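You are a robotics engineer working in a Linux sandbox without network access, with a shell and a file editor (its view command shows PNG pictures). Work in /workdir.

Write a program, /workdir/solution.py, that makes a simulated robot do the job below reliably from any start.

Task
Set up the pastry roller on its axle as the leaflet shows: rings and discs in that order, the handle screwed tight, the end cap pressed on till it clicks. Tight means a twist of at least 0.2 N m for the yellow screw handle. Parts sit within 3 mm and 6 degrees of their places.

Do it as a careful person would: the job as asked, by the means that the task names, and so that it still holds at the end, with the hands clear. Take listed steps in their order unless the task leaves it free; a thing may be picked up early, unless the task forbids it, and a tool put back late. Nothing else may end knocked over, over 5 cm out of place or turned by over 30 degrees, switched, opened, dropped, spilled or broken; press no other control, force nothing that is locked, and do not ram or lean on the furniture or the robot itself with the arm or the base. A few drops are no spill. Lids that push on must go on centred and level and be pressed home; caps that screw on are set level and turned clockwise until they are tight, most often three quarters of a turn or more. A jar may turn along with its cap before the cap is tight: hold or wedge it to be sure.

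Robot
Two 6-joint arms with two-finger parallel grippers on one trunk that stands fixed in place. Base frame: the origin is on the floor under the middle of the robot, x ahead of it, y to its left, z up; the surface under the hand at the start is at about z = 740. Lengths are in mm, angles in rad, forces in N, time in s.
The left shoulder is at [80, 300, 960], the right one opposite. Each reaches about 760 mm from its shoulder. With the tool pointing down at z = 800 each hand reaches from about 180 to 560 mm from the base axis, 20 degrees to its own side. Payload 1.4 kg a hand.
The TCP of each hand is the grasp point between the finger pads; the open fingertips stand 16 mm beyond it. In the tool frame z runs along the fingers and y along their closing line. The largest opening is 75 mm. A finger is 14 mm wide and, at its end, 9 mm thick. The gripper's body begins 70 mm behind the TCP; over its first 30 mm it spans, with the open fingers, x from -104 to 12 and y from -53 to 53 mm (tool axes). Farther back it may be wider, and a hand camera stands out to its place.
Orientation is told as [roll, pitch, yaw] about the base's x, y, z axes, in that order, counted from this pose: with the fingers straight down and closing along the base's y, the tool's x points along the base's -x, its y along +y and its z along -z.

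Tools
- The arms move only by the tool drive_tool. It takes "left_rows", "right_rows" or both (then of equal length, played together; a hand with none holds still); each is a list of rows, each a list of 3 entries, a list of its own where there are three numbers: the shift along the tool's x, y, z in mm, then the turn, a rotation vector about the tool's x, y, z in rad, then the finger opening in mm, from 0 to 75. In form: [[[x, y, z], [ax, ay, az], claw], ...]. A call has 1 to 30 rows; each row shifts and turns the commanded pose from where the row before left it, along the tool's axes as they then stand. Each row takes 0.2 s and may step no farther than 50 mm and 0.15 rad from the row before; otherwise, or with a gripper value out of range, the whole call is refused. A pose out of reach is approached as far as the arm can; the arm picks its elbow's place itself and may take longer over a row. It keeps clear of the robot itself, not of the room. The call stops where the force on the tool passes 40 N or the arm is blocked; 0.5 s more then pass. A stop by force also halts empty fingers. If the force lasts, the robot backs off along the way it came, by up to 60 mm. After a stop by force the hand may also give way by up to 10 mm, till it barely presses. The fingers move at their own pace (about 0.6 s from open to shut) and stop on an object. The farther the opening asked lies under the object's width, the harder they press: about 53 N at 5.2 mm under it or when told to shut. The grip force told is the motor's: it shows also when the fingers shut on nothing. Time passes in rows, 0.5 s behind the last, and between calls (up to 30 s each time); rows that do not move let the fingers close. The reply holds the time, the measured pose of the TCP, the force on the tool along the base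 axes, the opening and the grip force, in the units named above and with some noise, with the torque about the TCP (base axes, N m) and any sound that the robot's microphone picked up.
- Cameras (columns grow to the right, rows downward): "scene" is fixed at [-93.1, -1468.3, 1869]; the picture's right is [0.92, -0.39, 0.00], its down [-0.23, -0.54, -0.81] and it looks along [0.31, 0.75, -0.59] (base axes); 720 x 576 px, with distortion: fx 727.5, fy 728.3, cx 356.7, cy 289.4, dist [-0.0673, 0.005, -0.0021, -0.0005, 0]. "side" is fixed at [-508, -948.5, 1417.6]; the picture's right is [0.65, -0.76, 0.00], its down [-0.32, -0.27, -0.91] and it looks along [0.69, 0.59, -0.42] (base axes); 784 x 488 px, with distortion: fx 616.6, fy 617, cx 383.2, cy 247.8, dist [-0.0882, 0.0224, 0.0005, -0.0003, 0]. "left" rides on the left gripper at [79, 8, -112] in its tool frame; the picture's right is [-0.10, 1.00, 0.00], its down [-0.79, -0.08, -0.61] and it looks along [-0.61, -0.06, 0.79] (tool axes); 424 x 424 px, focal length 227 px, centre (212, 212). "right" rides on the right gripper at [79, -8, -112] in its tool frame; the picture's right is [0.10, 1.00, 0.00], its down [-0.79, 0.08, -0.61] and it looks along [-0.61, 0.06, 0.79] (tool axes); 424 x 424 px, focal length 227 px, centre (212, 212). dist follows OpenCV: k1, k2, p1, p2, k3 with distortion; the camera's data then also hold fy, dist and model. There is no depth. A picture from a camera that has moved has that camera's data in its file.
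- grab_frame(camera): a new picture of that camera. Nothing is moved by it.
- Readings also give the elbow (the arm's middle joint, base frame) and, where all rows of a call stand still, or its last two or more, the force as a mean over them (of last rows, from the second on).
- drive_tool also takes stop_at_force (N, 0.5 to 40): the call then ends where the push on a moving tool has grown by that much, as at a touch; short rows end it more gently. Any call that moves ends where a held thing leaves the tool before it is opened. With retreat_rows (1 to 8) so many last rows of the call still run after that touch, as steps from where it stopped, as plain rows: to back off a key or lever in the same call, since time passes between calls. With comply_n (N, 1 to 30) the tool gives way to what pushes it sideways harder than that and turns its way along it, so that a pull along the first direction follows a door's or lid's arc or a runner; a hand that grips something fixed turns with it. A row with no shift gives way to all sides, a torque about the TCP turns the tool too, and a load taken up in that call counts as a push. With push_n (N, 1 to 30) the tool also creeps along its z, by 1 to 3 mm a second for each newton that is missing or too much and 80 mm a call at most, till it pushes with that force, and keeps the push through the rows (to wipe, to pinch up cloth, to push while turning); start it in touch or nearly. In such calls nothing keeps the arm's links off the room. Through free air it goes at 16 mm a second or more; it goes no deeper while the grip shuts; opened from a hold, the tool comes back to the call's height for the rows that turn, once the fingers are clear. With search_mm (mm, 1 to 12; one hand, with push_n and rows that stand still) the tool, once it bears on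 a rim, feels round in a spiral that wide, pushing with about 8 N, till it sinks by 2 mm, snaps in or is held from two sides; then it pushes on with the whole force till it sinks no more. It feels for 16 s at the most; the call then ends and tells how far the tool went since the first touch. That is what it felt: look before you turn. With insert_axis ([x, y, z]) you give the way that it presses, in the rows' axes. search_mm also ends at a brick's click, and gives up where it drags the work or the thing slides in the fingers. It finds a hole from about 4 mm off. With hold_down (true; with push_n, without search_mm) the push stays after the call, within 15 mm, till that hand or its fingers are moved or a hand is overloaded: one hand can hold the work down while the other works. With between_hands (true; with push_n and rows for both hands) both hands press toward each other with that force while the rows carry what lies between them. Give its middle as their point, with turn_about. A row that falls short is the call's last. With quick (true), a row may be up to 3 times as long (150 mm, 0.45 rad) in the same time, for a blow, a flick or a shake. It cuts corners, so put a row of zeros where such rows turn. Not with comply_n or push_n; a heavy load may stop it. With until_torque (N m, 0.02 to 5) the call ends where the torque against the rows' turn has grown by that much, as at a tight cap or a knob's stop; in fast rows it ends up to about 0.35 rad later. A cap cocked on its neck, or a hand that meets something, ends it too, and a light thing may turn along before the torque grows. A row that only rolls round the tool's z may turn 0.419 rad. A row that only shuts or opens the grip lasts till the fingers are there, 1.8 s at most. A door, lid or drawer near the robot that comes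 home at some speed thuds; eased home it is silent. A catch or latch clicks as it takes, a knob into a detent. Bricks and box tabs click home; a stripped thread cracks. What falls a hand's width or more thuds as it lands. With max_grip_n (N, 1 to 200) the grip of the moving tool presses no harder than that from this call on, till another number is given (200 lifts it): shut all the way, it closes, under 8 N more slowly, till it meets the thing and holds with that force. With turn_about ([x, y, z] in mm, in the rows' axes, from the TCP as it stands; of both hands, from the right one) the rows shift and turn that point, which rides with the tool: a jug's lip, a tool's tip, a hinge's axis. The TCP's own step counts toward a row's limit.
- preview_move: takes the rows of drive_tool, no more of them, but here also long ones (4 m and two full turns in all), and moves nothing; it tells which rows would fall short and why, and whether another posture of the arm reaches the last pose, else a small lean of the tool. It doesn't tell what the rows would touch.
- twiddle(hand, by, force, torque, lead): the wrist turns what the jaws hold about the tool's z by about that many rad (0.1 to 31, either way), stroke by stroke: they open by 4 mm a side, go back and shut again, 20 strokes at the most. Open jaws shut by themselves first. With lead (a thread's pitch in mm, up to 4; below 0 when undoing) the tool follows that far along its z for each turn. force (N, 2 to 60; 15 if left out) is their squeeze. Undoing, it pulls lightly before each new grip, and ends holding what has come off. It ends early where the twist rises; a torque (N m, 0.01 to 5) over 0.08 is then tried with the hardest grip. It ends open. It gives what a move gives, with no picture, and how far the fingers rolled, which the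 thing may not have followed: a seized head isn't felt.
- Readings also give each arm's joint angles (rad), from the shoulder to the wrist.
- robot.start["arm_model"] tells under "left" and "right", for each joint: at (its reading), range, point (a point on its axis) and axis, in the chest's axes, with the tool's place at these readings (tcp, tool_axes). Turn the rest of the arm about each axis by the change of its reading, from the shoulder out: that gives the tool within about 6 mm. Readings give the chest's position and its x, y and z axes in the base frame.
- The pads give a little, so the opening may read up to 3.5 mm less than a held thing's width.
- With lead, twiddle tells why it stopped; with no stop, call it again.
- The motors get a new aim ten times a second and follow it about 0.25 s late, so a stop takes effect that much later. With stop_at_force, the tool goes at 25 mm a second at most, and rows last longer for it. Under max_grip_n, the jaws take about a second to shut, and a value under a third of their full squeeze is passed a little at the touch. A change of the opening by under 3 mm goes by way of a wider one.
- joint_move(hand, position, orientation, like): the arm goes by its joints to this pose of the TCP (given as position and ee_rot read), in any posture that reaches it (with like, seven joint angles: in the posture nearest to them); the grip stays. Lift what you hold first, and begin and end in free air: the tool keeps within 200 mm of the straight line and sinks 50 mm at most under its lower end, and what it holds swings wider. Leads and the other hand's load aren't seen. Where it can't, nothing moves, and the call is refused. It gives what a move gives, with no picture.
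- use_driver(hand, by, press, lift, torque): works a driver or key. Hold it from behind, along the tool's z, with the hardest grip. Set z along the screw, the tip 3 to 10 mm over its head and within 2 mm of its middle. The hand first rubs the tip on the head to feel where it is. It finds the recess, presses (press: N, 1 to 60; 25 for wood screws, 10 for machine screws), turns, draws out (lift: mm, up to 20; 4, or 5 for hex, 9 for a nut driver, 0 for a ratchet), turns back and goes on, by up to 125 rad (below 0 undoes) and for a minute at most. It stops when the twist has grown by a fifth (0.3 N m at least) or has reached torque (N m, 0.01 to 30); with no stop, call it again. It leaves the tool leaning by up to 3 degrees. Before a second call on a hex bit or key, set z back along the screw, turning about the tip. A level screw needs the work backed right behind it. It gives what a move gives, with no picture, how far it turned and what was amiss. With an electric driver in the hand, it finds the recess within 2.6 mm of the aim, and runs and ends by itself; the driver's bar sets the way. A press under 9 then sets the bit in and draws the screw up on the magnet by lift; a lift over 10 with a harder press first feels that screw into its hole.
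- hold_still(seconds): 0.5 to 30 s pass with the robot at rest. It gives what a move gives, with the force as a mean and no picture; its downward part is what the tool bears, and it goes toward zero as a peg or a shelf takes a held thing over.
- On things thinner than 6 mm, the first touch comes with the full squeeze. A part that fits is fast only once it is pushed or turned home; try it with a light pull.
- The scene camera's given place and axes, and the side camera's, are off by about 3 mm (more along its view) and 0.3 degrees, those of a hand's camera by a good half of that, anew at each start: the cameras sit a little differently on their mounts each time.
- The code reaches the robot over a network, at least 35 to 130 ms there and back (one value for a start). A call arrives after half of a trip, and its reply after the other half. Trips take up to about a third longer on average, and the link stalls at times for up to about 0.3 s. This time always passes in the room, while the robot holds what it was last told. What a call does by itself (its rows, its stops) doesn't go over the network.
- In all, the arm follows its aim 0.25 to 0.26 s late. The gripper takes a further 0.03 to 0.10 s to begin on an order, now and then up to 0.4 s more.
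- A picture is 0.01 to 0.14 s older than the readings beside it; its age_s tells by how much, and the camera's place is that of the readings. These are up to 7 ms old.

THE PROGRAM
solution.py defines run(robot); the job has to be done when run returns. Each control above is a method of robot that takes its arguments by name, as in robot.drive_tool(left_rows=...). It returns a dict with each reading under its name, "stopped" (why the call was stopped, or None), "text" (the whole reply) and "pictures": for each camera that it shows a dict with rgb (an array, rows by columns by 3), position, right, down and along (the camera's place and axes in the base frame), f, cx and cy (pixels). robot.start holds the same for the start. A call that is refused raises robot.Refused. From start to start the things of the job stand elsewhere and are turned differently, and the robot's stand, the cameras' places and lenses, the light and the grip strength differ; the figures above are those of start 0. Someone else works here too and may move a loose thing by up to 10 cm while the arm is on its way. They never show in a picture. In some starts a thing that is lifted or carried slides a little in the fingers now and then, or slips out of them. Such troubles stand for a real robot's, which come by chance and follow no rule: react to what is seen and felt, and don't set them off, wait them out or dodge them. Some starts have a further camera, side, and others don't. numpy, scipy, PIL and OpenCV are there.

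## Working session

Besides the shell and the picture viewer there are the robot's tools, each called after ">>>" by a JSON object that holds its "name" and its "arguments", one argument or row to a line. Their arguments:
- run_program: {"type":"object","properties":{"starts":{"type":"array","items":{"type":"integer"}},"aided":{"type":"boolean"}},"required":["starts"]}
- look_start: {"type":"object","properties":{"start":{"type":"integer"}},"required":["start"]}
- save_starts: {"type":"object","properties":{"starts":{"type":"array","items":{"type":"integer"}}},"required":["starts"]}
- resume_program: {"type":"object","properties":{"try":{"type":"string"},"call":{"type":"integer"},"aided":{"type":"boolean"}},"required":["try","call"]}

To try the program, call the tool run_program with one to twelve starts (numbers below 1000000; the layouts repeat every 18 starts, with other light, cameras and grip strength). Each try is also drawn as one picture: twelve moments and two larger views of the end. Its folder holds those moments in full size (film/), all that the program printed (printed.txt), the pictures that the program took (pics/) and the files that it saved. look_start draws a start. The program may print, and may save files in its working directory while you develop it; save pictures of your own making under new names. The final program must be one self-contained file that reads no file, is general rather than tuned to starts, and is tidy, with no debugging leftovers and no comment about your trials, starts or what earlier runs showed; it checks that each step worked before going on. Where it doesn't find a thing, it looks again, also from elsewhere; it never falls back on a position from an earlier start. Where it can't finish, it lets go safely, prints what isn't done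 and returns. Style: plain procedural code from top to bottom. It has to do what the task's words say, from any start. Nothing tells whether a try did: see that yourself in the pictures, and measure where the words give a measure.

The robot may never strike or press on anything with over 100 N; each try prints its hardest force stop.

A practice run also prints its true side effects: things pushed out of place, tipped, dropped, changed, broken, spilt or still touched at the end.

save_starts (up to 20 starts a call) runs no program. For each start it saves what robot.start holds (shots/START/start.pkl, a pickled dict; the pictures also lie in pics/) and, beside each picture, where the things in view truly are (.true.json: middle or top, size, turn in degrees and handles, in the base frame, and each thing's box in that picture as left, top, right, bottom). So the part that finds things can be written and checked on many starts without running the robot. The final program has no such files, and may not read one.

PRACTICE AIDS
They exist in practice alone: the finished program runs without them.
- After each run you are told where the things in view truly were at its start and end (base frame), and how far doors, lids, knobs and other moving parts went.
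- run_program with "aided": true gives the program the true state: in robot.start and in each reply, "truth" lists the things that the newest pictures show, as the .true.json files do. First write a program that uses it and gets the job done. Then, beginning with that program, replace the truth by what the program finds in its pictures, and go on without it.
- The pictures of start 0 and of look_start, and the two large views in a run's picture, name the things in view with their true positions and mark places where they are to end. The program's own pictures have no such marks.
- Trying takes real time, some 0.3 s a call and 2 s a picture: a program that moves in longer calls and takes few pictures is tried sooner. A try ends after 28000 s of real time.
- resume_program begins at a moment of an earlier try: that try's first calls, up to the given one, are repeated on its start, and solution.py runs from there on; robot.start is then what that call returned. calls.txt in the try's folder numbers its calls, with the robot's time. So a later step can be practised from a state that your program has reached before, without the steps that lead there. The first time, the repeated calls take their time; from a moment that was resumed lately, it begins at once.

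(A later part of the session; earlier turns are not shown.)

>>> {"name": "run_program", "arguments": {
  "starts": [161,162,163,164,165,166,167,168,169,170,171,172],
  "aided": false
}}

```text
start 161: the program ran to its end; ended at 1026 s after 478 calls; force stops 0; side effects: none; picture: runs/033_start161/film.png
truly, at the start (base frame, mm): white guide ring middle [386.0, 85.0, 761.0], turned -44.0 degrees; yellow fluted disc middle [202.0, 142.0, 761.0], turned -44.0 degrees; orange ribbed ring middle [381.0, 349.0, 749.0], turned -57.0 degrees; yellow fluted disc middle [324.0, 144.0, 761.0], turned -44.0 degrees; green dotted ring middle [217.0, 309.0, 749.0], turned 146.0 degrees; yellow fluted disc middle [445.0, 147.0, 761.0], turned -44.0 degrees; blue grooved ring middle [538.0, 111.0, 749.0], turned -91.0 degrees; yellow fluted disc middle [264.0, 82.0, 761.0], turned -44.0 degrees; white guide ring middle [321.0, 266.0, 761.0], turned -44.0 degrees; yellow screw handle middle [573.0, -65.0, 772.0], turned 124.0 degrees; black end cap middle [409.0, 285.0, 749.0], turned 23.0 degrees; roller axle middle [438.0, -31.0, 844.0], turned -45.0 degrees; brown cocoa cookie middle [140.0, 366.0, 757.0], turned -45.0 degrees; yellow pineapple cookie middle [233.0, 460.0, 757.0], turned -45.0 degrees; yellow pineapple cookie middle [93.0, 320.0, 757.0], turned -45.0 degrees; long cookie tray middle [117.0, 390.0, 744.0], turned -45.0 degrees
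truly, at the end (base frame, mm): white guide ring middle [438.0, -31.0, 819.0], turned -57.0 degrees; yellow fluted disc middle [438.0, -31.0, 913.0], turned -85.0 degrees; orange ribbed ring middle [438.0, -31.0, 843.0], turned -113.0 degrees; yellow fluted disc middle [438.0, -31.0, 857.0], turned -56.0 degrees; green dotted ring middle [438.0, -31.0, 871.0], turned 55.0 degrees; yellow fluted disc middle [438.0, -31.0, 885.0], turned -87.0 degrees; blue grooved ring middle [438.0, -31.0, 899.0], turned -109.0 degrees; yellow fluted disc middle [438.0, -31.0, 829.0], turned -72.0 degrees; white guide ring middle [438.0, -31.0, 923.0], turned -71.0 degrees; yellow screw handle middle [438.0, -31.0, 960.0], turned 155.0 degrees; black end cap middle [438.0, -31.0, 993.0], turned -15.0 degrees; yellow pineapple cookie middle [233.0, 460.0, 757.0], turned -45.0 degrees; brown cocoa cookie middle [187.0, 506.0, 757.0], turned -45.0 degrees; yellow pineapple cookie middle [140.0, 460.0, 757.0], turned -45.0 degrees; brown cocoa cookie middle [140.0, 366.0, 757.0], turned -45.0 degrees; white sugar cookie middle [93.0, 413.0, 757.0], turned -45.0 degrees
The roller is set up.

start 162: the program ran to its end; ended at 802 s after 379 calls; force stops 0; side effects: none; picture: runs/033_start162/film.png
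truly, at the start (base frame, mm): white guide ring middle [401.0, -313.0, 761.0], turned -94.0 degrees; yellow fluted disc middle [328.0, -135.0, 761.0], turned -94.0 degrees; orange ribbed ring middle [521.0, -450.0, 749.0], turned -167.0 degrees; yellow fluted disc middle [407.0, -227.0, 761.0], turned -94.0 degrees; green dotted ring middle [475.0, -41.0, 749.0], turned 1.0 degrees; yellow fluted disc middle [487.0, -320.0, 761.0], turned -94.0 degrees; blue grooved ring middle [320.0, -406.0, 749.0], turned 18.0 degrees; yellow fluted disc middle [322.0, -221.0, 761.0], turned -94.0 degrees; white guide ring middle [500.0, -148.0, 761.0], turned -94.0 degrees; yellow screw handle middle [624.0, -367.0, 772.0], turned 151.0 degrees; black end cap middle [489.0, -537.0, 749.0], turned -15.0 degrees; roller axle middle [388.0, -432.0, 844.0], turned -90.0 degrees; clear gift box middle [383.0, 278.0, 758.0], turned -90.0 degrees; yellow pineapple cookie middle [326.0, 126.0, 757.0], turned -90.0 degrees; wooden peg board middle [407.0, -227.0, 751.0], turned -94.0 degrees; brown cocoa cookie middle [392.0, 126.0, 757.0], turned -90.0 degrees
truly, at the end (base frame, mm): white guide ring middle [388.0, -432.0, 819.0], turned -117.0 degrees; yellow fluted disc middle [388.0, -432.0, 857.0], turned -161.0 degrees; orange ribbed ring middle [388.0, -432.0, 843.0], turned -153.0 degrees; yellow fluted disc middle [387.0, -432.0, 885.0], turned -131.0 degrees; green dotted ring middle [387.0, -432.0, 871.0], turned -56.0 degrees; yellow fluted disc middle [388.0, -432.0, 913.0], turned -71.0 degrees; blue grooved ring middle [388.0, -432.0, 899.0], turned 27.0 degrees; yellow fluted disc middle [388.0, -432.0, 829.0], turned -160.0 degrees; white guide ring middle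 [388.0, -432.0, 923.0], turned -150.0 degrees; yellow screw handle middle [388.0, -432.0, 960.0], turned 164.0 degrees; black end cap middle [388.0, -432.0, 993.0], turned -38.0 degrees; roller axle middle [388.0, -432.0, 844.0], turned -93.0 degrees; clear gift box middle [383.0, 278.0, 758.0], turned -90.0 degrees; red divider strip middle [517.0, 373.0, 760.0], turned -90.0 degrees
The roller is set up.

start 163: the program ran to its end; ended at 1014 s after 447 calls; force stops 0; side effects: none; picture: runs/033_start163/film.png
truly, at the start (base frame, mm): white guide ring middle [414.0, 55.0, 761.0], turned -41.0 degrees; yellow fluted disc middle [228.0, 104.0, 761.0], turned -41.0 degrees; orange ribbed ring middle [443.0, 287.0, 749.0], turned 53.0 degrees; yellow fluted disc middle [349.0, 111.0, 761.0], turned -41.0 degrees; green dotted ring middle [336.0, -60.0, 754.0], turned -30.0 degrees; yellow fluted disc middle [471.0, 119.0, 761.0], turned -41.0 degrees; blue grooved ring middle [528.0, 233.0, 749.0], turned -140.0 degrees; yellow fluted disc middle [292.0, 47.0, 761.0], turned -41.0 degrees; white guide ring middle [341.0, 233.0, 761.0], turned -41.0 degrees; yellow screw handle middle [588.0, 70.0, 772.0], turned -118.0 degrees; black end cap middle [660.0, 45.0, 749.0], turned 178.0 degrees; roller axle middle [474.0, -66.0, 844.0], turned -45.0 degrees; wooden peg board middle [349.0, 111.0, 751.0], turned -41.0 degrees; brown cocoa cookie middle [175.0, 331.0, 757.0], turned -45.0 degrees; yellow pineapple cookie middle [269.0, 424.0, 757.0], turned -45.0 degrees; yellow pineapple cookie middle [129.0, 284.0, 757.0], turned -45.0 degrees
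truly, at the end (base frame, mm): white guide ring middle [474.0, -66.0, 819.0], turned -30.0 degrees; yellow fluted disc middle [474.0, -67.0, 857.0], turned -169.0 degrees; orange ribbed ring middle [474.0, -66.0, 843.0], turned 11.0 degrees; yellow fluted disc middle [474.0, -66.0, 829.0], turned -76.0 degrees; green dotted ring middle [474.0, -67.0, 871.0], turned -25.0 degrees; yellow fluted disc middle [474.0, -66.0, 913.0], turned -88.0 degrees; blue grooved ring middle [474.0, -66.0, 899.0], turned 176.0 degrees; yellow fluted disc middle [474.0, -66.0, 885.0], turned -78.0 degrees; white guide ring middle [474.0, -67.0, 923.0], turned -84.0 degrees; yellow screw handle middle [474.0, -66.0, 960.0], turned -84.0 degrees; black end cap middle [474.0, -66.0, 993.0], turned 159.0 degrees; brown cocoa cookie middle [222.0, 471.0, 757.0], turned -45.0 degrees; yellow pineapple cookie middle [175.0, 424.0, 757.0], turned -45.0 degrees; yellow pineapple cookie middle [269.0, 424.0, 757.0], turned -45.0 degrees; white sugar cookie middle [129.0, 378.0, 757.0], turned -45.0 degrees; brown cocoa cookie middle [175.0, 331.0, 757.0], turned -45.0 degrees
The roller is set up.

start 164: the program ran to its end; ended at 859 s after 432 calls; force stops 0; side effects: none; picture: runs/033_start164/film.png
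truly, at the start (base frame, mm): white guide ring middle [455.0, -4.0, 761.0], turned -40.0 degrees; yellow fluted disc middle [268.0, 42.0, 761.0], turned -40.0 degrees; orange ribbed ring middle [716.0, -43.0, 749.0], turned -180.0 degrees; yellow fluted disc middle [389.0, 52.0, 761.0], turned -40.0 degrees; green dotted ring middle [631.0, -115.0, 749.0], turned -90.0 degrees; yellow fluted disc middle [510.0, 62.0, 761.0], turned -40.0 degrees; blue grooved ring middle [520.0, 187.0, 749.0], turned -17.0 degrees; yellow fluted disc middle [333.0, -14.0, 761.0], turned -40.0 degrees; white guide ring middle [380.0, 173.0, 761.0], turned -40.0 degrees; yellow screw handle middle [416.0, 293.0, 772.0], turned 58.0 degrees; black end cap middle [513.0, -174.0, 749.0], turned -75.0 degrees; wooden peg board middle [389.0, 52.0, 751.0], turned -40.0 degrees; roller axle middle [509.0, -102.0, 844.0], turned -45.0 degrees; yellow pineapple cookie middle [164.0, 249.0, 757.0], turned -45.0 degrees; brown cocoa cookie middle [211.0, 296.0, 757.0], turned -45.0 degrees; brown cocoa cookie middle [117.0, 202.0, 757.0], turned -45.0 degrees
truly, at the end (base frame, mm): white guide ring middle [509.0, -102.0, 923.0], turned -35.0 degrees; yellow fluted disc middle [509.0, -101.0, 857.0], turned -129.0 degrees; orange ribbed ring middle [509.0, -102.0, 843.0], turned 177.0 degrees; yellow fluted disc middle [509.0, -102.0, 885.0], turned -54.0 degrees; green dotted ring middle [509.0, -101.0, 871.0], turned -91.0 degrees; yellow fluted disc middle [509.0, -102.0, 913.0], turned -26.0 degrees; blue grooved ring middle [509.0, -102.0, 899.0], turned -46.0 degrees; yellow fluted disc middle [509.0, -101.0, 829.0], turned -54.0 degrees; white guide ring middle [509.0, -101.0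, 819.0], turned -104.0 degrees; yellow screw handle middle [509.0, -102.0, 960.0], turned 101.0 degrees; black end cap middle [509.0, -102.0, 993.0], turned -137.0 degrees; brown cocoa cookie middle [257.0, 436.0, 757.0], turned -45.0 degrees; yellow pineapple cookie middle [211.0, 389.0, 757.0], turned -45.0 degrees; yellow pineapple cookie middle [304.0, 389.0, 757.0], turned -45.0 degrees; white sugar cookie middle [164.0, 342.0, 757.0], turned -45.0 degrees; leaflet middle [275.0, 696.0, 873.0], turned -45.0 degrees
The roller is set up.

start 165: the program ran to its end; ended at 1033 s after 475 calls; force stops 0; side effects: none; picture: runs/033_start165/film.png
truly, at the start (base frame, mm): white guide ring middle [442.0, 25.0, 761.0], turned -48.0 degrees; yellow fluted disc middle [263.0, 96.0, 761.0], turned -48.0 degrees; orange ribbed ring middle [519.0, -25.0, 749.0], turned -25.0 degrees; yellow fluted disc middle [385.0, 89.0, 761.0], turned -48.0 degrees; green dotted ring middle [670.0, 55.0, 749.0], turned -82.0 degrees; yellow fluted disc middle [506.0, 83.0, 761.0], turned -48.0 degrees; blue grooved ring middle [400.0, -77.0, 754.0], turned -55.0 degrees; yellow fluted disc middle [321.0, 32.0, 761.0], turned -48.0 degrees; white guide ring middle [392.0, 211.0, 761.0], turned -48.0 degrees; yellow screw handle middle [578.0, -155.0, 772.0], turned -90.0 degrees; black end cap middle [514.0, -210.0, 749.0], turned -32.0 degrees; brown cocoa cookie middle [257.0, 436.0, 757.0], turned -45.0 degrees; yellow pineapple cookie middle [304.0, 389.0, 757.0], turned -45.0 degrees; yellow pineapple cookie middle [211.0, 389.0, 757.0], turned -45.0 degrees; white sugar cookie middle [164.0, 342.0, 757.0], turned -45.0 degrees; leaflet middle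 [275.0, 696.0, 873.0], turned -45.0 degrees
truly, at the end (base frame, mm): white guide ring middle [509.0, -102.0, 923.0], turned -74.0 degrees; yellow fluted disc middle [509.0, -102.0, 913.0], turned -118.0 degrees; orange ribbed ring middle [509.0, -102.0, 843.0], turned 17.0 degrees; yellow fluted disc middle [509.0, -101.0, 857.0], turned -49.0 degrees; green dotted ring middle [509.0, -102.0, 871.0], turned -99.0 degrees; yellow fluted disc middle [509.0, -101.0, 885.0], turned -94.0 degrees; blue grooved ring middle [509.0, -101.0, 899.0], turned -46.0 degrees; yellow fluted disc middle [509.0, -102.0, 829.0], turned -95.0 degrees; white guide ring middle [509.0, -102.0, 819.0], turned -105.0 degrees; yellow screw handle middle [509.0, -102.0, 960.0], turned -130.0 degrees; black end cap middle [509.0, -102.0, 992.0], turned -19.0 degrees; brown cocoa cookie middle [257.0, 436.0, 757.0], turned -45.0 degrees; yellow pineapple cookie middle [211.0, 389.0, 757.0], turned -45.0 degrees; white sugar cookie middle [164.0, 342.0, 757.0], turned -45.0 degrees; yellow pineapple cookie middle [304.0, 389.0, 757.0], turned -45.0 degrees; leaflet middle [275.0, 696.0, 873.0], turned -45.0 degrees
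The roller is set up.

start 166: the program ran to its end; ended at 985 s after 462 calls; force stops 0; side effects: none; picture: runs/033_start166/film.png
truly, at the start (base frame, mm): white guide ring middle [436.0, 2.0, 761.0], turned -91.0 degrees; yellow fluted disc middle [352.0, 175.0, 761.0], turned -91.0 degrees; orange ribbed ring middle [614.0, -83.0, 749.0], turned 44.0 degrees; yellow fluted disc middle [437.0, 88.0, 761.0], turned -91.0 degrees; green dotted ring middle [584.0, 95.0, 749.0], turned -162.0 degrees; yellow fluted disc middle [522.0, 1.0, 761.0], turned -91.0 degrees; blue grooved ring middle [604.0, 187.0, 749.0], turned -92.0 degrees; yellow fluted disc middle [351.0, 89.0, 761.0], turned -91.0 degrees; white guide ring middle [524.0, 173.0, 761.0], turned -91.0 degrees; yellow screw handle middle [270.0, 23.0, 772.0], turned 89.0 degrees; black end cap middle [472.0, -199.0, 749.0], turned 97.0 degrees; roller axle middle [388.0, -132.0, 844.0], turned -90.0 degrees; yellow pineapple cookie middle [326.0, 426.0, 757.0], turned -90.0 degrees; brown cocoa cookie middle [326.0, 360.0, 757.0], turned -90.0 degrees; brown cocoa cookie middle [392.0, 426.0, 757.0], turned -90.0 degrees; yellow pineapple cookie middle [392.0, 360.0, 757.0], turned -90.0 degrees
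truly, at the end (base frame, mm): white guide ring middle [388.0, -132.0, 819.0], turned -102.0 degrees; yellow fluted disc middle [388.0, -132.0, 829.0], turned -110.0 degrees; orange ribbed ring middle [388.0, -132.0, 843.0], turned 47.0 degrees; yellow fluted disc middle [388.0, -132.0, 885.0], turned -99.0 degrees; green dotted ring middle [388.0, -132.0, 871.0], turned 166.0 degrees; yellow fluted disc middle [388.0, -132.0, 857.0], turned -111.0 degrees; blue grooved ring middle [388.0, -132.0, 899.0], turned -124.0 degrees; yellow fluted disc middle [388.0, -132.0, 913.0], turned -99.0 degrees; white guide ring middle [388.0, -132.0, 923.0], turned -107.0 degrees; yellow screw handle middle [388.0, -132.0, 960.0], turned 91.0 degrees; black end cap middle [388.0, -132.0, 993.0], turned 101.0 degrees; yellow pineapple cookie middle [326.0, 426.0, 757.0], turned -90.0 degrees; brown cocoa cookie middle [326.0, 360.0, 757.0], turned -90.0 degrees; brown cocoa cookie middle [392.0, 426.0, 757.0], turned -90.0 degrees; yellow pineapple cookie middle [392.0, 360.0, 757.0], turned -90.0 degrees; clear gift box middle [383.0, 578.0, 758.0], turned -90.0 degrees
The roller is set up.

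start 167: the program ran to its end; ended at 1109 s after 557 calls; force stops 0; side effects: none; picture: runs/033_start167/film.png
truly, at the start (base frame, mm): white guide ring middle [427.0, 0.0, 761.0], turned -45.0 degrees; yellow fluted disc middle [244.0, 61.0, 761.0], turned -45.0 degrees; orange ribbed ring middle [449.0, -141.0, 749.0], turned -163.0 degrees; yellow fluted disc middle [366.0, 61.0, 761.0], turned -45.0 degrees; green dotted ring middle [672.0, -44.0, 749.0], turned 24.0 degrees; yellow fluted disc middle [487.0, 61.0, 761.0], turned -45.0 degrees; blue grooved ring middle [564.0, 22.0, 749.0], turned 110.0 degrees; yellow fluted disc middle [305.0, 0.0, 761.0], turned -45.0 degrees; white guide ring middle [365.0, 183.0, 761.0], turned -45.0 degrees; yellow screw handle middle [599.0, -91.0, 772.0], turned -43.0 degrees; black end cap middle [547.0, 220.0, 749.0], turned -137.0 degrees; wooden peg board middle [366.0, 61.0, 751.0], turned -45.0 degrees; brown cocoa cookie middle [117.0, 202.0, 757.0], turned -45.0 degrees; yellow pineapple cookie middle [164.0, 249.0, 757.0], turned -45.0 degrees; brown cocoa cookie middle [211.0, 296.0, 757.0], turned -45.0 degrees; brown cocoa cookie middle [117.0, 296.0, 757.0], turned -45.0 degrees
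truly, at the end (base frame, mm): white guide ring middle [509.0, -101.0, 923.0], turned -63.0 degrees; yellow fluted disc middle [509.0, -102.0, 857.0], turned -114.0 degrees; orange ribbed ring middle [509.0, -101.0, 843.0], turned -177.0 degrees; yellow fluted disc middle [509.0, -101.0, 885.0], turned -61.0 degrees; green dotted ring middle [509.0, -101.0, 871.0], turned 16.0 degrees; yellow fluted disc middle [509.0, -101.0, 913.0], turned -91.0 degrees; blue grooved ring middle [509.0, -101.0, 899.0], turned 93.0 degrees; yellow fluted disc middle [509.0, -101.0, 829.0], turned -87.0 degrees; white guide ring middle [509.0, -101.0, 819.0], turned -101.0 degrees; yellow screw handle middle [509.0, -102.0, 960.0], turned -28.0 degrees; black end cap middle [509.0, -102.0, 992.0], turned -179.0 degrees; brown cocoa cookie middle [257.0, 436.0, 757.0], turned -45.0 degrees; yellow pineapple cookie middle [211.0, 389.0, 757.0], turned -45.0 degrees; yellow pineapple cookie middle [304.0, 389.0, 757.0], turned -45.0 degrees; white sugar cookie middle [164.0, 342.0, 757.0], turned -45.0 degrees; brown cocoa cookie middle [211.0, 296.0, 757.0], turned -45.0 degrees
The roller is set up.

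start 168: the program ran to its end; ended at 100 s after 52 calls; force stops 0; side effects: none; picture: runs/033_start168/film.png
truly, at the start (base frame, mm): white guide ring middle [419.0, -217.0, 761.0], turned -90.0 degrees; yellow fluted disc middle [334.0, -44.0, 761.0], turned -90.0 degrees; orange ribbed ring middle [565.0, -438.0, 749.0], turned -6.0 degrees; yellow fluted disc middle [420.0, -131.0, 761.0], turned -90.0 degrees; green dotted ring middle [462.0, -485.0, 749.0], turned -100.0 degrees; yellow fluted disc middle [505.0, -217.0, 761.0], turned -90.0 degrees; blue grooved ring middle [469.0, -328.0, 749.0], turned 156.0 degrees; yellow fluted disc middle [334.0, -130.0, 761.0], turned -90.0 degrees; white guide ring middle [506.0, -45.0, 761.0], turned -90.0 degrees; yellow screw handle middle [377.0, -478.0, 772.0], turned 165.0 degrees; black end cap middle [629.0, -477.0, 749.0], turned -90.0 degrees; roller axle middle [388.0, -382.0, 844.0], turned -90.0 degrees; clear gift box middle [383.0, 328.0, 758.0], turned -90.0 degrees; yellow pineapple cookie middle [326.0, 176.0, 757.0], turned -90.0 degrees; brown cocoa cookie middle [392.0, 176.0, 757.0], turned -90.0 degrees; brown cocoa cookie middle [326.0, 110.0, 757.0], turned -90.0 degrees
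truly, at the end (base frame, mm): white guide ring middle [419.0, -217.0, 761.0], turned -90.0 degrees; yellow fluted disc middle [334.0, -44.0, 761.0], turned -90.0 degrees; orange ribbed ring middle [565.0, -438.0, 749.0], turned -6.0 degrees; yellow fluted disc middle [420.0, -131.0, 761.0], turned -90.0 degrees; green dotted ring middle [462.0, -485.0, 749.0], turned -100.0 degrees; yellow fluted disc middle [505.0, -217.0, 761.0], turned -90.0 degrees; blue grooved ring middle [469.0, -328.0, 749.0], turned 156.0 degrees; yellow fluted disc middle [334.0, -130.0, 761.0], turned -90.0 degrees; white guide ring middle [506.0, -45.0, 761.0], turned -90.0 degrees; yellow screw handle middle [377.0, -478.0, 772.0], turned 165.0 degrees; black end cap middle [629.0, -477.0, 749.0], turned -90.0 degrees; roller axle middle [388.0, -382.0, 844.0], turned -90.0 degrees; clear gift box middle [383.0, 328.0, 758.0], turned -90.0 degrees; yellow pineapple cookie middle [326.0, 176.0, 757.0], turned -90.0 degrees; red divider strip middle [517.0, 423.0, 760.0], turned -90.0 degrees
Not finished: the right hand's camera does not find the board and the axle. Still to go on: white guide ring, fluted disc, orange ring, fluted disc, green ring, fluted disc, blue ring, fluted disc, white guide ring, screw handle, end cap.

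start 169: the program ran to its end; ended at 1147 s after 574 calls; force stops 1, the hardest at 40 N; side effects: none; picture: runs/033_start169/film.png
truly, at the start (base frame, mm): white guide ring middle [479.0, -29.0, 761.0], turned -48.0 degrees; yellow fluted disc middle [300.0, 41.0, 761.0], turned -48.0 degrees; orange ribbed ring middle [710.0, -29.0, 749.0], turned 80.0 degrees; yellow fluted disc middle [421.0, 35.0, 761.0], turned -48.0 degrees; green dotted ring middle [581.0, -67.0, 749.0], turned 28.0 degrees; yellow fluted disc middle [542.0, 28.0, 761.0], turned -48.0 degrees; blue grooved ring middle [286.0, 166.0, 749.0], turned -138.0 degrees; yellow fluted disc middle [357.0, -23.0, 761.0], turned -48.0 degrees; white guide ring middle [427.0, 156.0, 761.0], turned -48.0 degrees; yellow screw handle middle [564.0, 201.0, 772.0], turned -72.0 degrees; black end cap middle [523.0, -252.0, 749.0], turned -42.0 degrees; brown cocoa cookie middle [153.0, 167.0, 757.0], turned -45.0 degrees; yellow pineapple cookie middle [199.0, 214.0, 757.0], turned -45.0 degrees; brown cocoa cookie middle [246.0, 260.0, 757.0], turned -45.0 degrees; yellow pineapple cookie middle [106.0, 214.0, 757.0], turned -45.0 degrees; brown cocoa cookie middle [153.0, 260.0, 757.0], turned -45.0 degrees
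truly, at the end (base frame, mm): white guide ring middle [545.0, -137.0, 819.0], turned -35.0 degrees; yellow fluted disc middle [545.0, -137.0, 829.0], turned -118.0 degrees; orange ribbed ring middle [544.0, -137.0, 843.0], turned 92.0 degrees; yellow fluted disc middle [544.0, -137.0, 885.0], turned -93.0 degrees; green dotted ring middle [545.0, -137.0, 871.0], turned 50.0 degrees; yellow fluted disc middle [545.0, -137.0, 857.0], turned -29.0 degrees; blue grooved ring middle [545.0, -137.0, 899.0], turned 173.0 degrees; yellow fluted disc middle [544.0, -137.0, 913.0], turned -93.0 degrees; white guide ring middle [544.0, -137.0, 923.0], turned -114.0 degrees; yellow screw handle middle [544.0, -137.0, 960.0], turned -71.0 degrees; black end cap middle [544.0, -137.0, 993.0], turned -66.0 degrees; leaflet middle [310.0, 661.0, 873.0], turned -45.0 degrees; brown cocoa cookie middle [293.0, 400.0, 757.0], turned -45.0 degrees; yellow pineapple cookie middle [246.0, 354.0, 757.0], turned -45.0 degrees; red divider strip middle [113.0, 570.0, 760.0], turned -45.0 degrees; red divider strip middle [89.0, 546.0, 760.0], turned -45.0 degrees
The roller is set up.

start 170: the program ran to its end; ended at 1043 s after 500 calls; force stops 0; side effects: none; picture: runs/033_start170/film.png
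truly, at the start (base frame, mm): white guide ring middle [450.0, 92.0, 761.0], turned -45.0 degrees; yellow fluted disc middle [267.0, 153.0, 761.0], turned -45.0 degrees; orange ribbed ring middle [622.0, 185.0, 749.0], turned -73.0 degrees; yellow fluted disc middle [389.0, 153.0, 761.0], turned -45.0 degrees; green dotted ring middle [411.0, -30.0, 753.0], turned -168.0 degrees; yellow fluted disc middle [511.0, 153.0, 761.0], turned -45.0 degrees; blue grooved ring middle [305.0, 8.0, 749.0], turned -108.0 degrees; yellow fluted disc middle [328.0, 92.0, 761.0], turned -45.0 degrees; white guide ring middle [389.0, 274.0, 761.0], turned -45.0 degrees; yellow screw handle middle [603.0, -45.0, 772.0], turned 76.0 degrees; black end cap middle [509.0, 308.0, 749.0], turned 41.0 degrees; wooden peg board middle [389.0, 153.0, 751.0], turned -45.0 degrees; roller axle middle [509.0, -31.0, 844.0], turned -45.0 degrees; yellow pineapple cookie middle [164.0, 320.0, 757.0], turned -45.0 degrees; brown cocoa cookie middle [211.0, 366.0, 757.0], turned -45.0 degrees; long cookie tray middle [187.0, 390.0, 744.0], turned -45.0 degrees
truly, at the end (base frame, mm): white guide ring middle [509.0, -31.0, 819.0], turned -42.0 degrees; yellow fluted disc middle [509.0, -31.0, 857.0], turned -106.0 degrees; orange ribbed ring middle [509.0, -31.0, 843.0], turned -100.0 degrees; yellow fluted disc middle [509.0, -31.0, 829.0], turned -82.0 degrees; green dotted ring middle [509.0, -31.0, 871.0], turned -135.0 degrees; yellow fluted disc middle [509.0, -31.0, 913.0], turned -109.0 degrees; blue grooved ring middle [509.0, -31.0, 899.0], turned -130.0 degrees; yellow fluted disc middle [509.0, -31.0, 885.0], turned -77.0 degrees; white guide ring middle [509.0, -31.0, 923.0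], turned -75.0 degrees; yellow screw handle middle [509.0, -31.0, 960.0], turned 82.0 degrees; black end cap middle [509.0, -31.0, 993.0], turned 4.0 degrees; yellow pineapple cookie middle [211.0, 460.0, 757.0], turned -45.0 degrees; white sugar cookie middle [164.0, 413.0, 757.0], turned -45.0 degrees; brown cocoa cookie middle [257.0, 506.0, 757.0], turned -45.0 degrees; brown cocoa cookie middle [211.0, 366.0, 757.0], turned -45.0 degrees; yellow pineapple cookie middle [304.0, 460.0, 757.0], turned -45.0 degrees
The roller is set up.

start 171: the program ran to its end; ended at 832 s after 393 calls; force stops 0; side effects: none; picture: runs/033_start171/film.png
truly, at the start (base frame, mm): white guide ring middle [358.0, -364.0, 761.0], turned -88.0 degrees; yellow fluted disc middle [267.0, -195.0, 761.0], turned -88.0 degrees; orange ribbed ring middle [404.0, -83.0, 749.0], turned 27.0 degrees; yellow fluted disc middle [355.0, -278.0, 761.0], turned -88.0 degrees; green dotted ring middle [270.0, -472.0, 749.0], turned 46.0 degrees; yellow fluted disc middle [444.0, -361.0, 761.0], turned -88.0 degrees; blue grooved ring middle [574.0, -297.0, 749.0], turned -92.0 degrees; yellow fluted disc middle [269.0, -281.0, 761.0], turned -88.0 degrees; white guide ring middle [438.0, -189.0, 761.0], turned -88.0 degrees; yellow screw handle middle [442.0, -540.0, 772.0], turned -149.0 degrees; black end cap middle [560.0, -515.0, 749.0], turned 168.0 degrees; roller axle middle [338.0, -482.0, 844.0], turned -90.0 degrees; clear gift box middle [333.0, 228.0, 758.0], turned -90.0 degrees; red divider strip middle [467.0, 323.0, 760.0], turned -90.0 degrees; red divider strip middle [500.0, 323.0, 760.0], turned -90.0 degrees; wooden peg board middle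 [355.0, -278.0, 751.0], turned -88.0 degrees
truly, at the end (base frame, mm): white guide ring middle [338.0, -482.0, 819.0], turned -108.0 degrees; yellow fluted disc middle [338.0, -482.0, 913.0], turned 99.0 degrees; orange ribbed ring middle [338.0, -482.0, 843.0], turned -42.0 degrees; yellow fluted disc middle [338.0, -482.0, 829.0], turned -148.0 degrees; green dotted ring middle [338.0, -482.0, 871.0], turned 9.0 degrees; yellow fluted disc middle [338.0, -482.0, 885.0], turned -82.0 degrees; blue grooved ring middle [338.0, -482.0, 899.0], turned -128.0 degrees; yellow fluted disc middle [338.0, -482.0, 857.0], turned -171.0 degrees; white guide ring middle [338.0, -482.0, 923.0], turned -160.0 degrees; yellow screw handle middle [338.0, -482.0, 960.0], turned -147.0 degrees; black end cap middle [338.0, -482.0, 993.0], turned 158.0 degrees; roller axle middle [338.0, -482.0, 844.0], turned -93.0 degrees; wooden peg board middle [353.0, -281.0, 751.0], turned -88.0 degrees; clear gift box middle [333.0, 228.0, 758.0], turned -90.0 degrees; red divider strip middle [467.0, 323.0, 760.0], turned -90.0 degrees; red divider strip middle [500.0, 323.0, 760.0], turned -90.0 degrees
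The roller is set up.

start 172: the program ran to its end; ended at 805 s after 396 calls; force stops 0; side effects: none; picture: runs/033_start172/film.png
truly, at the start (base frame, mm): white guide ring middle [410.0, -378.0, 761.0], turned -87.0 degrees; yellow fluted disc middle [315.0, -210.0, 761.0], turned -87.0 degrees; orange ribbed ring middle [492.0, -525.0, 749.0], turned -9.0 degrees; yellow fluted disc middle [406.0, -292.0, 761.0], turned -87.0 degrees; green dotted ring middle [612.0, -474.0, 749.0], turned -64.0 degrees; yellow fluted disc middle [496.0, -373.0, 761.0], turned -87.0 degrees; blue grooved ring middle [425.0, -91.0, 749.0], turned 30.0 degrees; yellow fluted disc middle [320.0, -296.0, 761.0], turned -87.0 degrees; white guide ring middle [487.0, -201.0, 761.0], turned -87.0 degrees; yellow screw handle middle [606.0, -240.0, 772.0], turned 105.0 degrees; black end cap middle [601.0, -295.0, 749.0], turned -109.0 degrees; roller axle middle [388.0, -482.0, 844.0], turned -90.0 degrees; clear gift box middle [383.0, 228.0, 758.0], turned -90.0 degrees; wooden peg board middle [406.0, -292.0, 751.0], turned -87.0 degrees; red divider strip middle [517.0, 323.0, 760.0], turned -90.0 degrees; yellow pineapple cookie middle [326.0, 76.0, 757.0], turned -90.0 degrees
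truly, at the end (base frame, mm): white guide ring middle [388.0, -482.0, 923.0], turned -91.0 degrees; yellow fluted disc middle [388.0, -482.0, 857.0], turned -169.0 degrees; orange ribbed ring middle [388.0, -482.0, 843.0], turned -45.0 degrees; yellow fluted disc middle [388.0, -482.0, 829.0], turned -108.0 degrees; green dotted ring middle [388.0, -482.0, 871.0], turned -80.0 degrees; yellow fluted disc middle [388.0, -482.0, 913.0], turned -81.0 degrees; blue grooved ring middle [388.0, -482.0, 899.0], turned -36.0 degrees; yellow fluted disc middle [388.0, -482.0, 885.0], turned -144.0 degrees; white guide ring middle [388.0, -482.0, 819.0], turned -163.0 degrees; yellow screw handle middle [388.0, -482.0, 960.0], turned 69.0 degrees; black end cap middle [388.0, -482.0, 992.0], turned -138.0 degrees; roller axle middle [388.0, -482.0, 844.0], turned -93.0 degrees; wooden peg board middle [406.0, -292.0, 751.0], turned -87.0 degrees; clear gift box middle [383.0, 228.0, 758.0], turned -90.0 degrees
The roller is set up.
```

```bash
cd /workdir; cp solution.py final_033.py; cp -r src src_033; cat src/e_looking.py; ls runs/033_start168 runs/033_start168/pics | head -60; cat runs/033_start168/calls.txt | tr '\n' ';' | cut -c1-1500
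```

```text
# ---------------------------------------------------------------- looking with the hands

def place_camera(hand, view):
    """Put a hand's view where the arm model has it, with the hand and its load in the foreground."""
    arm = arms[hand]
    view["p"], view["R"] = camera_pose(hand, view["q"], view["play"], arm["errors"])
    p, R, _ = forward(hand, link_angles(view["q"], view["play"], arm["errors"]), arm["errors"])
    near = finger_pair(FINGER, arm["width"]) + [PALM]
    if arm["held"]:
        held = arm["held"]
        near.append(held["p"] + drum(RADIUS[held["kind"]] + 1, -1, HEIGHT[held["kind"]] + 1) @ held["R"].T)
    view["in_front"] = [p + points @ R.T for points in near]
    return view


def photograph(robot, hand):
    view = develop(robot.grab_frame(camera=hand)["pictures"][hand], hand)
    place, axes = arms[hand]["told"]
    R = view["R"] @ axes.T
    view.update(q=inverse(hand, view["p"] - R @ place, R, AS_READ), play=arms[hand]["play"])
    return place_camera(hand, view)


def from_the_tool(hand, view):
    """The same view in the tool's own frame."""
    return {**view, "p": arms[hand]["camera"][0], "R": arms[hand]["camera"][1], "in_front": []}


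def find_fingertips(hand, views):
    """Correct the camera's place on the hand by where it sees the open fingertips."""
    tips = [new_thing("fingertips", [0, 0, 0])]
    fits = [align(from_the_tool(hand, view), tips, [0.0], [2, 2, 2, 0, 0, 0], (), (8, 5, 3, 2)) for view in views]
    best = max(fits, key=lambda fit: fit[2][0])[0]
    arms[hand]["camera"] = best["p"], best["R"]


def turn_onto_board(view):
    """Turn a roughly placed camera until the board lies where the picture shows it."""
    board, steps = world["board"], np.linspace(-1, 1, 9)
    square = np.array([[x, y, 0] for x in steps for y in steps])
    rim = square[abs(square).max(1) == 1]
    inner, outer = 108 * square + BOARD_TOP * UP, np.vstack([140 * rim, 160 * rim])
    wood = cv2.blur(view["masks"]["wood"] + view["masks"]["yellow"] - view["masks"]["table"], (5, 5))
    nods, rolls = np.arange(-0.22, 0.23, 0.02), np.arange(-0.15, 0.16, 0.05)
    turns = np.array([rotation(view["R"] @ [a, b, c]) for a in nods for b in nods for c in rolls])
    inner, outer = (sample(wood, project(view, (board["p"] + points @ board["R"].T - view["p"]) @ turns + view["p"]))
                    for points in (inner, outer))
    return {**view, "R": turns[np.argmax(inner.mean(1) - 0.7 * outer.mean(1))] @ view["R"]}


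def refit_arm(hand):
    """Fit the arm's errors, and the axle's place, to all camera poses that its pictures have shown."""
    arm = arms[hand]
    q, play, p, R, axle, weights = map(np.array, zip(*arm["sightings"]))
    anchor = world["axle"]["p"][:2] if "axle" in world else np.zeros(2)

    def misfit(x):
        model_p, model_R = camera_pose(hand, q, play, x[2:] * ERROR_SPREAD)
        miss = np.c_[model_p - p, rotation_vector(model_R @ np.swapaxes(R, 1, 2)), anchor + 10 * x[:2] - axle]
        return np.r_[turned(weights, miss).ravel(), x]

    x = least_squares(misfit, np.r_[0, 0, arm["errors"] / ERROR_SPREAD], loss="soft_l1", f_scale=2, max_nfev=12).x
    say("  refit", len(q), misfit(x)[8 * len(q) - 8:8 * len(q)], "rms %.2f" % misfit(x)[:-26].std())  #D
    arm["errors"] = x[2:] * ERROR_SPREAD
    if "axle" in world:
        world["axle"] = {**world["axle"], "p": np.r_[anchor + 10 * x[:2], TABLE_Z]}


def landmarks():
    """The things on which a camera's pose is measured, how far each may be off, and what else may hide them."""
    things, others = [world["board"]] + fixtures(), []
    spreads = [0.0, [6, 6, 0, 0, 0, 0]][:len(things)]
    for part in world["parts"]:
        peg = pegs()[np.argmin(norm(pegs() - part["p"]))]
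        if part["level"] and norm(peg - part["p"]) < 4 and part["kind"] == "disc" and "disc" not in world["moved"]:
            things.append({**part, "p": peg})
            spreads.append([0.2, 0.2, 0, 0, 0, 0.03])
        else:
            others.append(part)
    return things, spreads, others


def measure(view, experience):
    """Where a view shows its camera and the axle to be, with the weights of these figures; None if it cannot tell.

    The fewer pictures the arm model rests on, the farther from its forecast the camera is sought.
    """
    things, spreads, others = landmarks()
    fits = [align(view, things, spreads, [5] * 3 + [0.02] * 3, others, (5, 3, 2, 2))]
    for rough in [view] + ([turn_onto_board(view)] if experience < 12 else []):
        rough = align(rough, things, [0.0] * len(things), [20] * 3 + [0.08] * 3, others, (16, 12, 8, 6, 4))[0]
        fit = align(rough, things, spreads, [15] * 3 + [0.05] * 3, others, (4, 3, 2, 2))
        if experience < 3 or (fit[0]["support"] > 1.15 * fits[0][0]["support"] + 20 and fit[2].max() > 0.55):
            fits.append(fit)
    seen, fitted, shares, covariance = max(fits[experience < 3:], key=lambda fit: fit[0]["support"])
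    say("  bearing", seen["p"] - view["p"], rotation_vector(seen["R"] @ view["R"].T) * 57.3, shares, [int(f[0]["support"]) for f in fits])  #D
    if shares[0] < 0.25 and (experience < 3 or shares.max() < 0.55):
        return None
    chosen = np.r_[0:6, 12, 13] if "axle" in world else np.r_[0:8]
    noise = covariance[np.ix_(chosen, chosen)] * 2 + np.diag([0.35] * 3 + [0.0015] * 3 + [0.2] * 2) ** 2
    weights = np.linalg.inv(np.linalg.cholesky(noise))
    weights[6:] *= "axle" in world and shares[1] > 0.45
    axle = fitted[1]["p"][:2] if "axle" in world else np.zeros(2)
    return view["q"], view["play"], seen["p"], seen["R"], axle, weights


def take_bearing(hand, view):
    """Learn more about the arm's errors from a view of the board or the axle, and place the view anew."""
    sighting = measure(view, len(arms[hand]["sightings"]))
    if sighting:
        arms[hand]["sightings"].append(sighting)
        refit_arm(hand)
        place_camera(hand, view)


def plate_axes(views, p):
    """How the plate at this place is turned: so that it matches the most edges in the views."""
    def support(yaw):
        plate, column = new_thing("plate", p, yaw), new_thing("column", p)
        return sum(align(view, [plate], [[1, 1, 0, 0, 0, 0]], 0.0, [column], (2,))[0]["support"] for view in views)

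    return about(2, max(np.arange(0, np.pi, 0.06), key=support))


def find_axle(views):
    """The axle as the yellow collar and rod that fit best in several views at once."""
    best = (0.3, None)
    for view in views:
        for _, p in spot(view, "axle", TABLE_Z)[:3]:
            axle, shares = new_thing("axle", p), []
            for other, spread in zip([view] + views, [8] + [2] * len(views)):
                _, (axle,), (share,), _ = align(other, [axle], [[spread, spread, 0, 0, 0, 0]])
                shares.append(share)
            score = np.mean(sorted(shares[1:])[-3:])
            say("  axle?", axle["p"], np.array(shares))  #D
            if score > best[0]:
                best = (score, axle)
    return best[1] and {**best[1], "plate": plate_axes(views, best[1]["p"])}


def outward(hand, p):
    """The heading from an arm's shoulder to a place."""
    return np.arctan2(p[1] - 300 * SIDE[hand], p[0] - 60)


def viewpoints(hand, target, near, far, count=900):
    """Free postures from which the hand's camera has the target in the upper half of its picture."""
    arm, draw = arms[hand], np.random.default_rng(len(arms[hand]["sightings"])).uniform
    R = attitude(outward(hand, target) + draw(-1, 1, count), draw(-0.15, 0.75, count))
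    rays = np.c_[draw(-0.3, 0.3, count), draw(-0.5, -0.15, count), np.ones(count)]
    rays *= (draw(near, far, count) / norm(rays))[:, None]
    rays = turned(R, rays @ arm["camera"][1].T)
    q = inverse(hand, target - rays - R @ arm["camera"][0], R, arm["errors"])
    usable = (clearance(hand, q, 75, floor=TABLE_Z + 40) > usual_margin(hand) + 4) & (q[:, 2] > 0.65)
    if world["stack"] and norm((target - world["axle"]["p"])[:2]) > 45:
        sight = target - np.linspace(0, 1, 20)[:, None, None] * rays - world["axle"]["p"]
        usable &= ((norm(sight[..., :2]) > 45) | (sight[..., 2] > AXLE_TIP + 50)).all(0)
    return q[usable]


def look_at(robot, hand, target, near, far, unlike=()):
    """Take a picture of a place from a posture that is near at hand, or else unlike the given ones."""
    options = viewpoints(hand, target, near, far)
    merit = -norm(options - arms[hand]["q"])
    if len(unlike):
        merit = 0.2 * merit + norm((options[:, None] - np.array(unlike)) * [2, 1.5, 1.5, 1, 1, 0.7]).min(1)
    for goal in options[np.argsort(-merit)[:4]]:
        if travel(robot, hand, goal):
            view = photograph(robot, hand)
            if len(arms[hand]["sightings"]) == 0:
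                find_fingertips(hand, [view])
            take_bearing(hand, view)
            return view
    return None


def calibrate(robot, hand):
    """Learn where the hand truly is from pictures of the board and the axle, and find the parts on the way."""
    arm, views, known = arms[hand], [], world["parts"]

    def look(target, near, far):
        view = look_at(robot, hand, target, near, far, [view["q"] for view in views])
        views.extend([view] if view else [])

    def review():
        """Go through all pictures again with what is known by now. True once the axle is found."""
        find_fingertips(hand, views)
        for _ in range(2):
            sightings = [measure(place_camera(hand, view), len(arm["sightings"])) for view in views]
            arm["sightings"] = list(filter(None, sightings)) or arm["sightings"]
            refit_arm(hand)
            if not world["stack"] and (axle := find_axle([place_camera(hand, view) for view in views])):
                world["axle"] = axle
        world["parts"] = [dict(part) for part in known]
        for view in views:
            update_parts(place_camera(hand, view))
        return "axle" in world

    for attempt in range(24):
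        if len(arm["sightings"]) >= 4 and review():
            break
        aside = 170 * heading(np.float64(2.4 * attempt)) * (len(arm["sightings"]) >= 4)
        look(world["board"]["p"] + aside, 330, 560)
    else:
        raise Unfinished(f"the {hand} hand's camera does not find the board and the axle")
    for _ in range(4):
        look(world["board"]["p"], 190, 300)
        look((world["axle"]["p"] + 0.4 * world["board"]["p"]) / 1.4 + 30 * UP, 240, 380)
    review()
    return views

runs/033_start168:
calls.txt
film
film.png
pics
printed.txt
solution.py

runs/033_start168/pics:
000_left.json
000_left.png
000_right.json
000_right.png
000_scene.json
000_scene.png
000_side.json
000_side.png
001_scene.json
001_scene.png
005_right.json
005_right.png
008_right.json
008_right.png
010_right.json
010_right.png
013_right.json
013_right.png
015_right.json
015_right.png
018_right.json
018_right.png
021_right.json
021_right.png
023_right.json
023_right.png
026_right.json
026_right.png
028_right.json
028_right.png
031_right.json
031_right.png
033_right.json
033_right.png
036_right.json
036_right.png
038_right.json
038_right.png
041_right.json
041_right.png
043_right.json
043_right.png
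046_right.json
046_right.png
048_right.json
048_right.png
051_right.json
051_right.png
053_right.json
053_right.png
056_right.json
1 0.1 s grab_frame;2 5.9 s drive_tool;3 8.9 s drive_tool;4 9.0 s grab_frame;5 13.3 s drive_tool;6 13.4 s grab_frame;7 17.4 s drive_tool;8 17.5 s grab_frame;9 23.4 s drive_tool;10 23.5 s grab_frame;11 27.2 s drive_tool;12 27.3 s grab_frame;13 31.2 s drive_tool;14 31.4 s grab_frame;15 36.3 s drive_tool;16 36.4 s grab_frame;17 39.5 s drive_tool;18 39.7 s grab_frame;19 42.9 s drive_tool;20 43.0 s grab_frame;21 46.4 s drive_tool;22 46.5 s grab_frame;23 50.0 s drive_tool;24 50.1 s grab_frame;25 53.3 s drive_tool;26 53.4 s grab_frame;27 56.2 s drive_tool;28 56.3 s grab_frame;29 59.1 s drive_tool;30 59.2 s grab_frame;31 62.8 s drive_tool;32 62.9 s grab_frame;33 66.2 s drive_tool;34 66.3 s grab_frame;35 69.2 s drive_tool;36 69.4 s grab_frame;37 72.0 s drive_tool;38 72.1 s grab_frame;39 75.4 s drive_tool;40 75.5 s grab_frame;41 79.1 s drive_tool;42 79.2 s grab_frame;43 84.4 s drive_tool;44 84.5 s grab_frame;45 87.5 s drive_tool;46 87.6 s grab_frame;47 90.7 s drive_tool;48 90.8 s grab_frame;49 94.2 s drive_tool;50 94.3 s grab_frame;51 96.3 s drive_tool;52 100.4 s drive_tool;
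```

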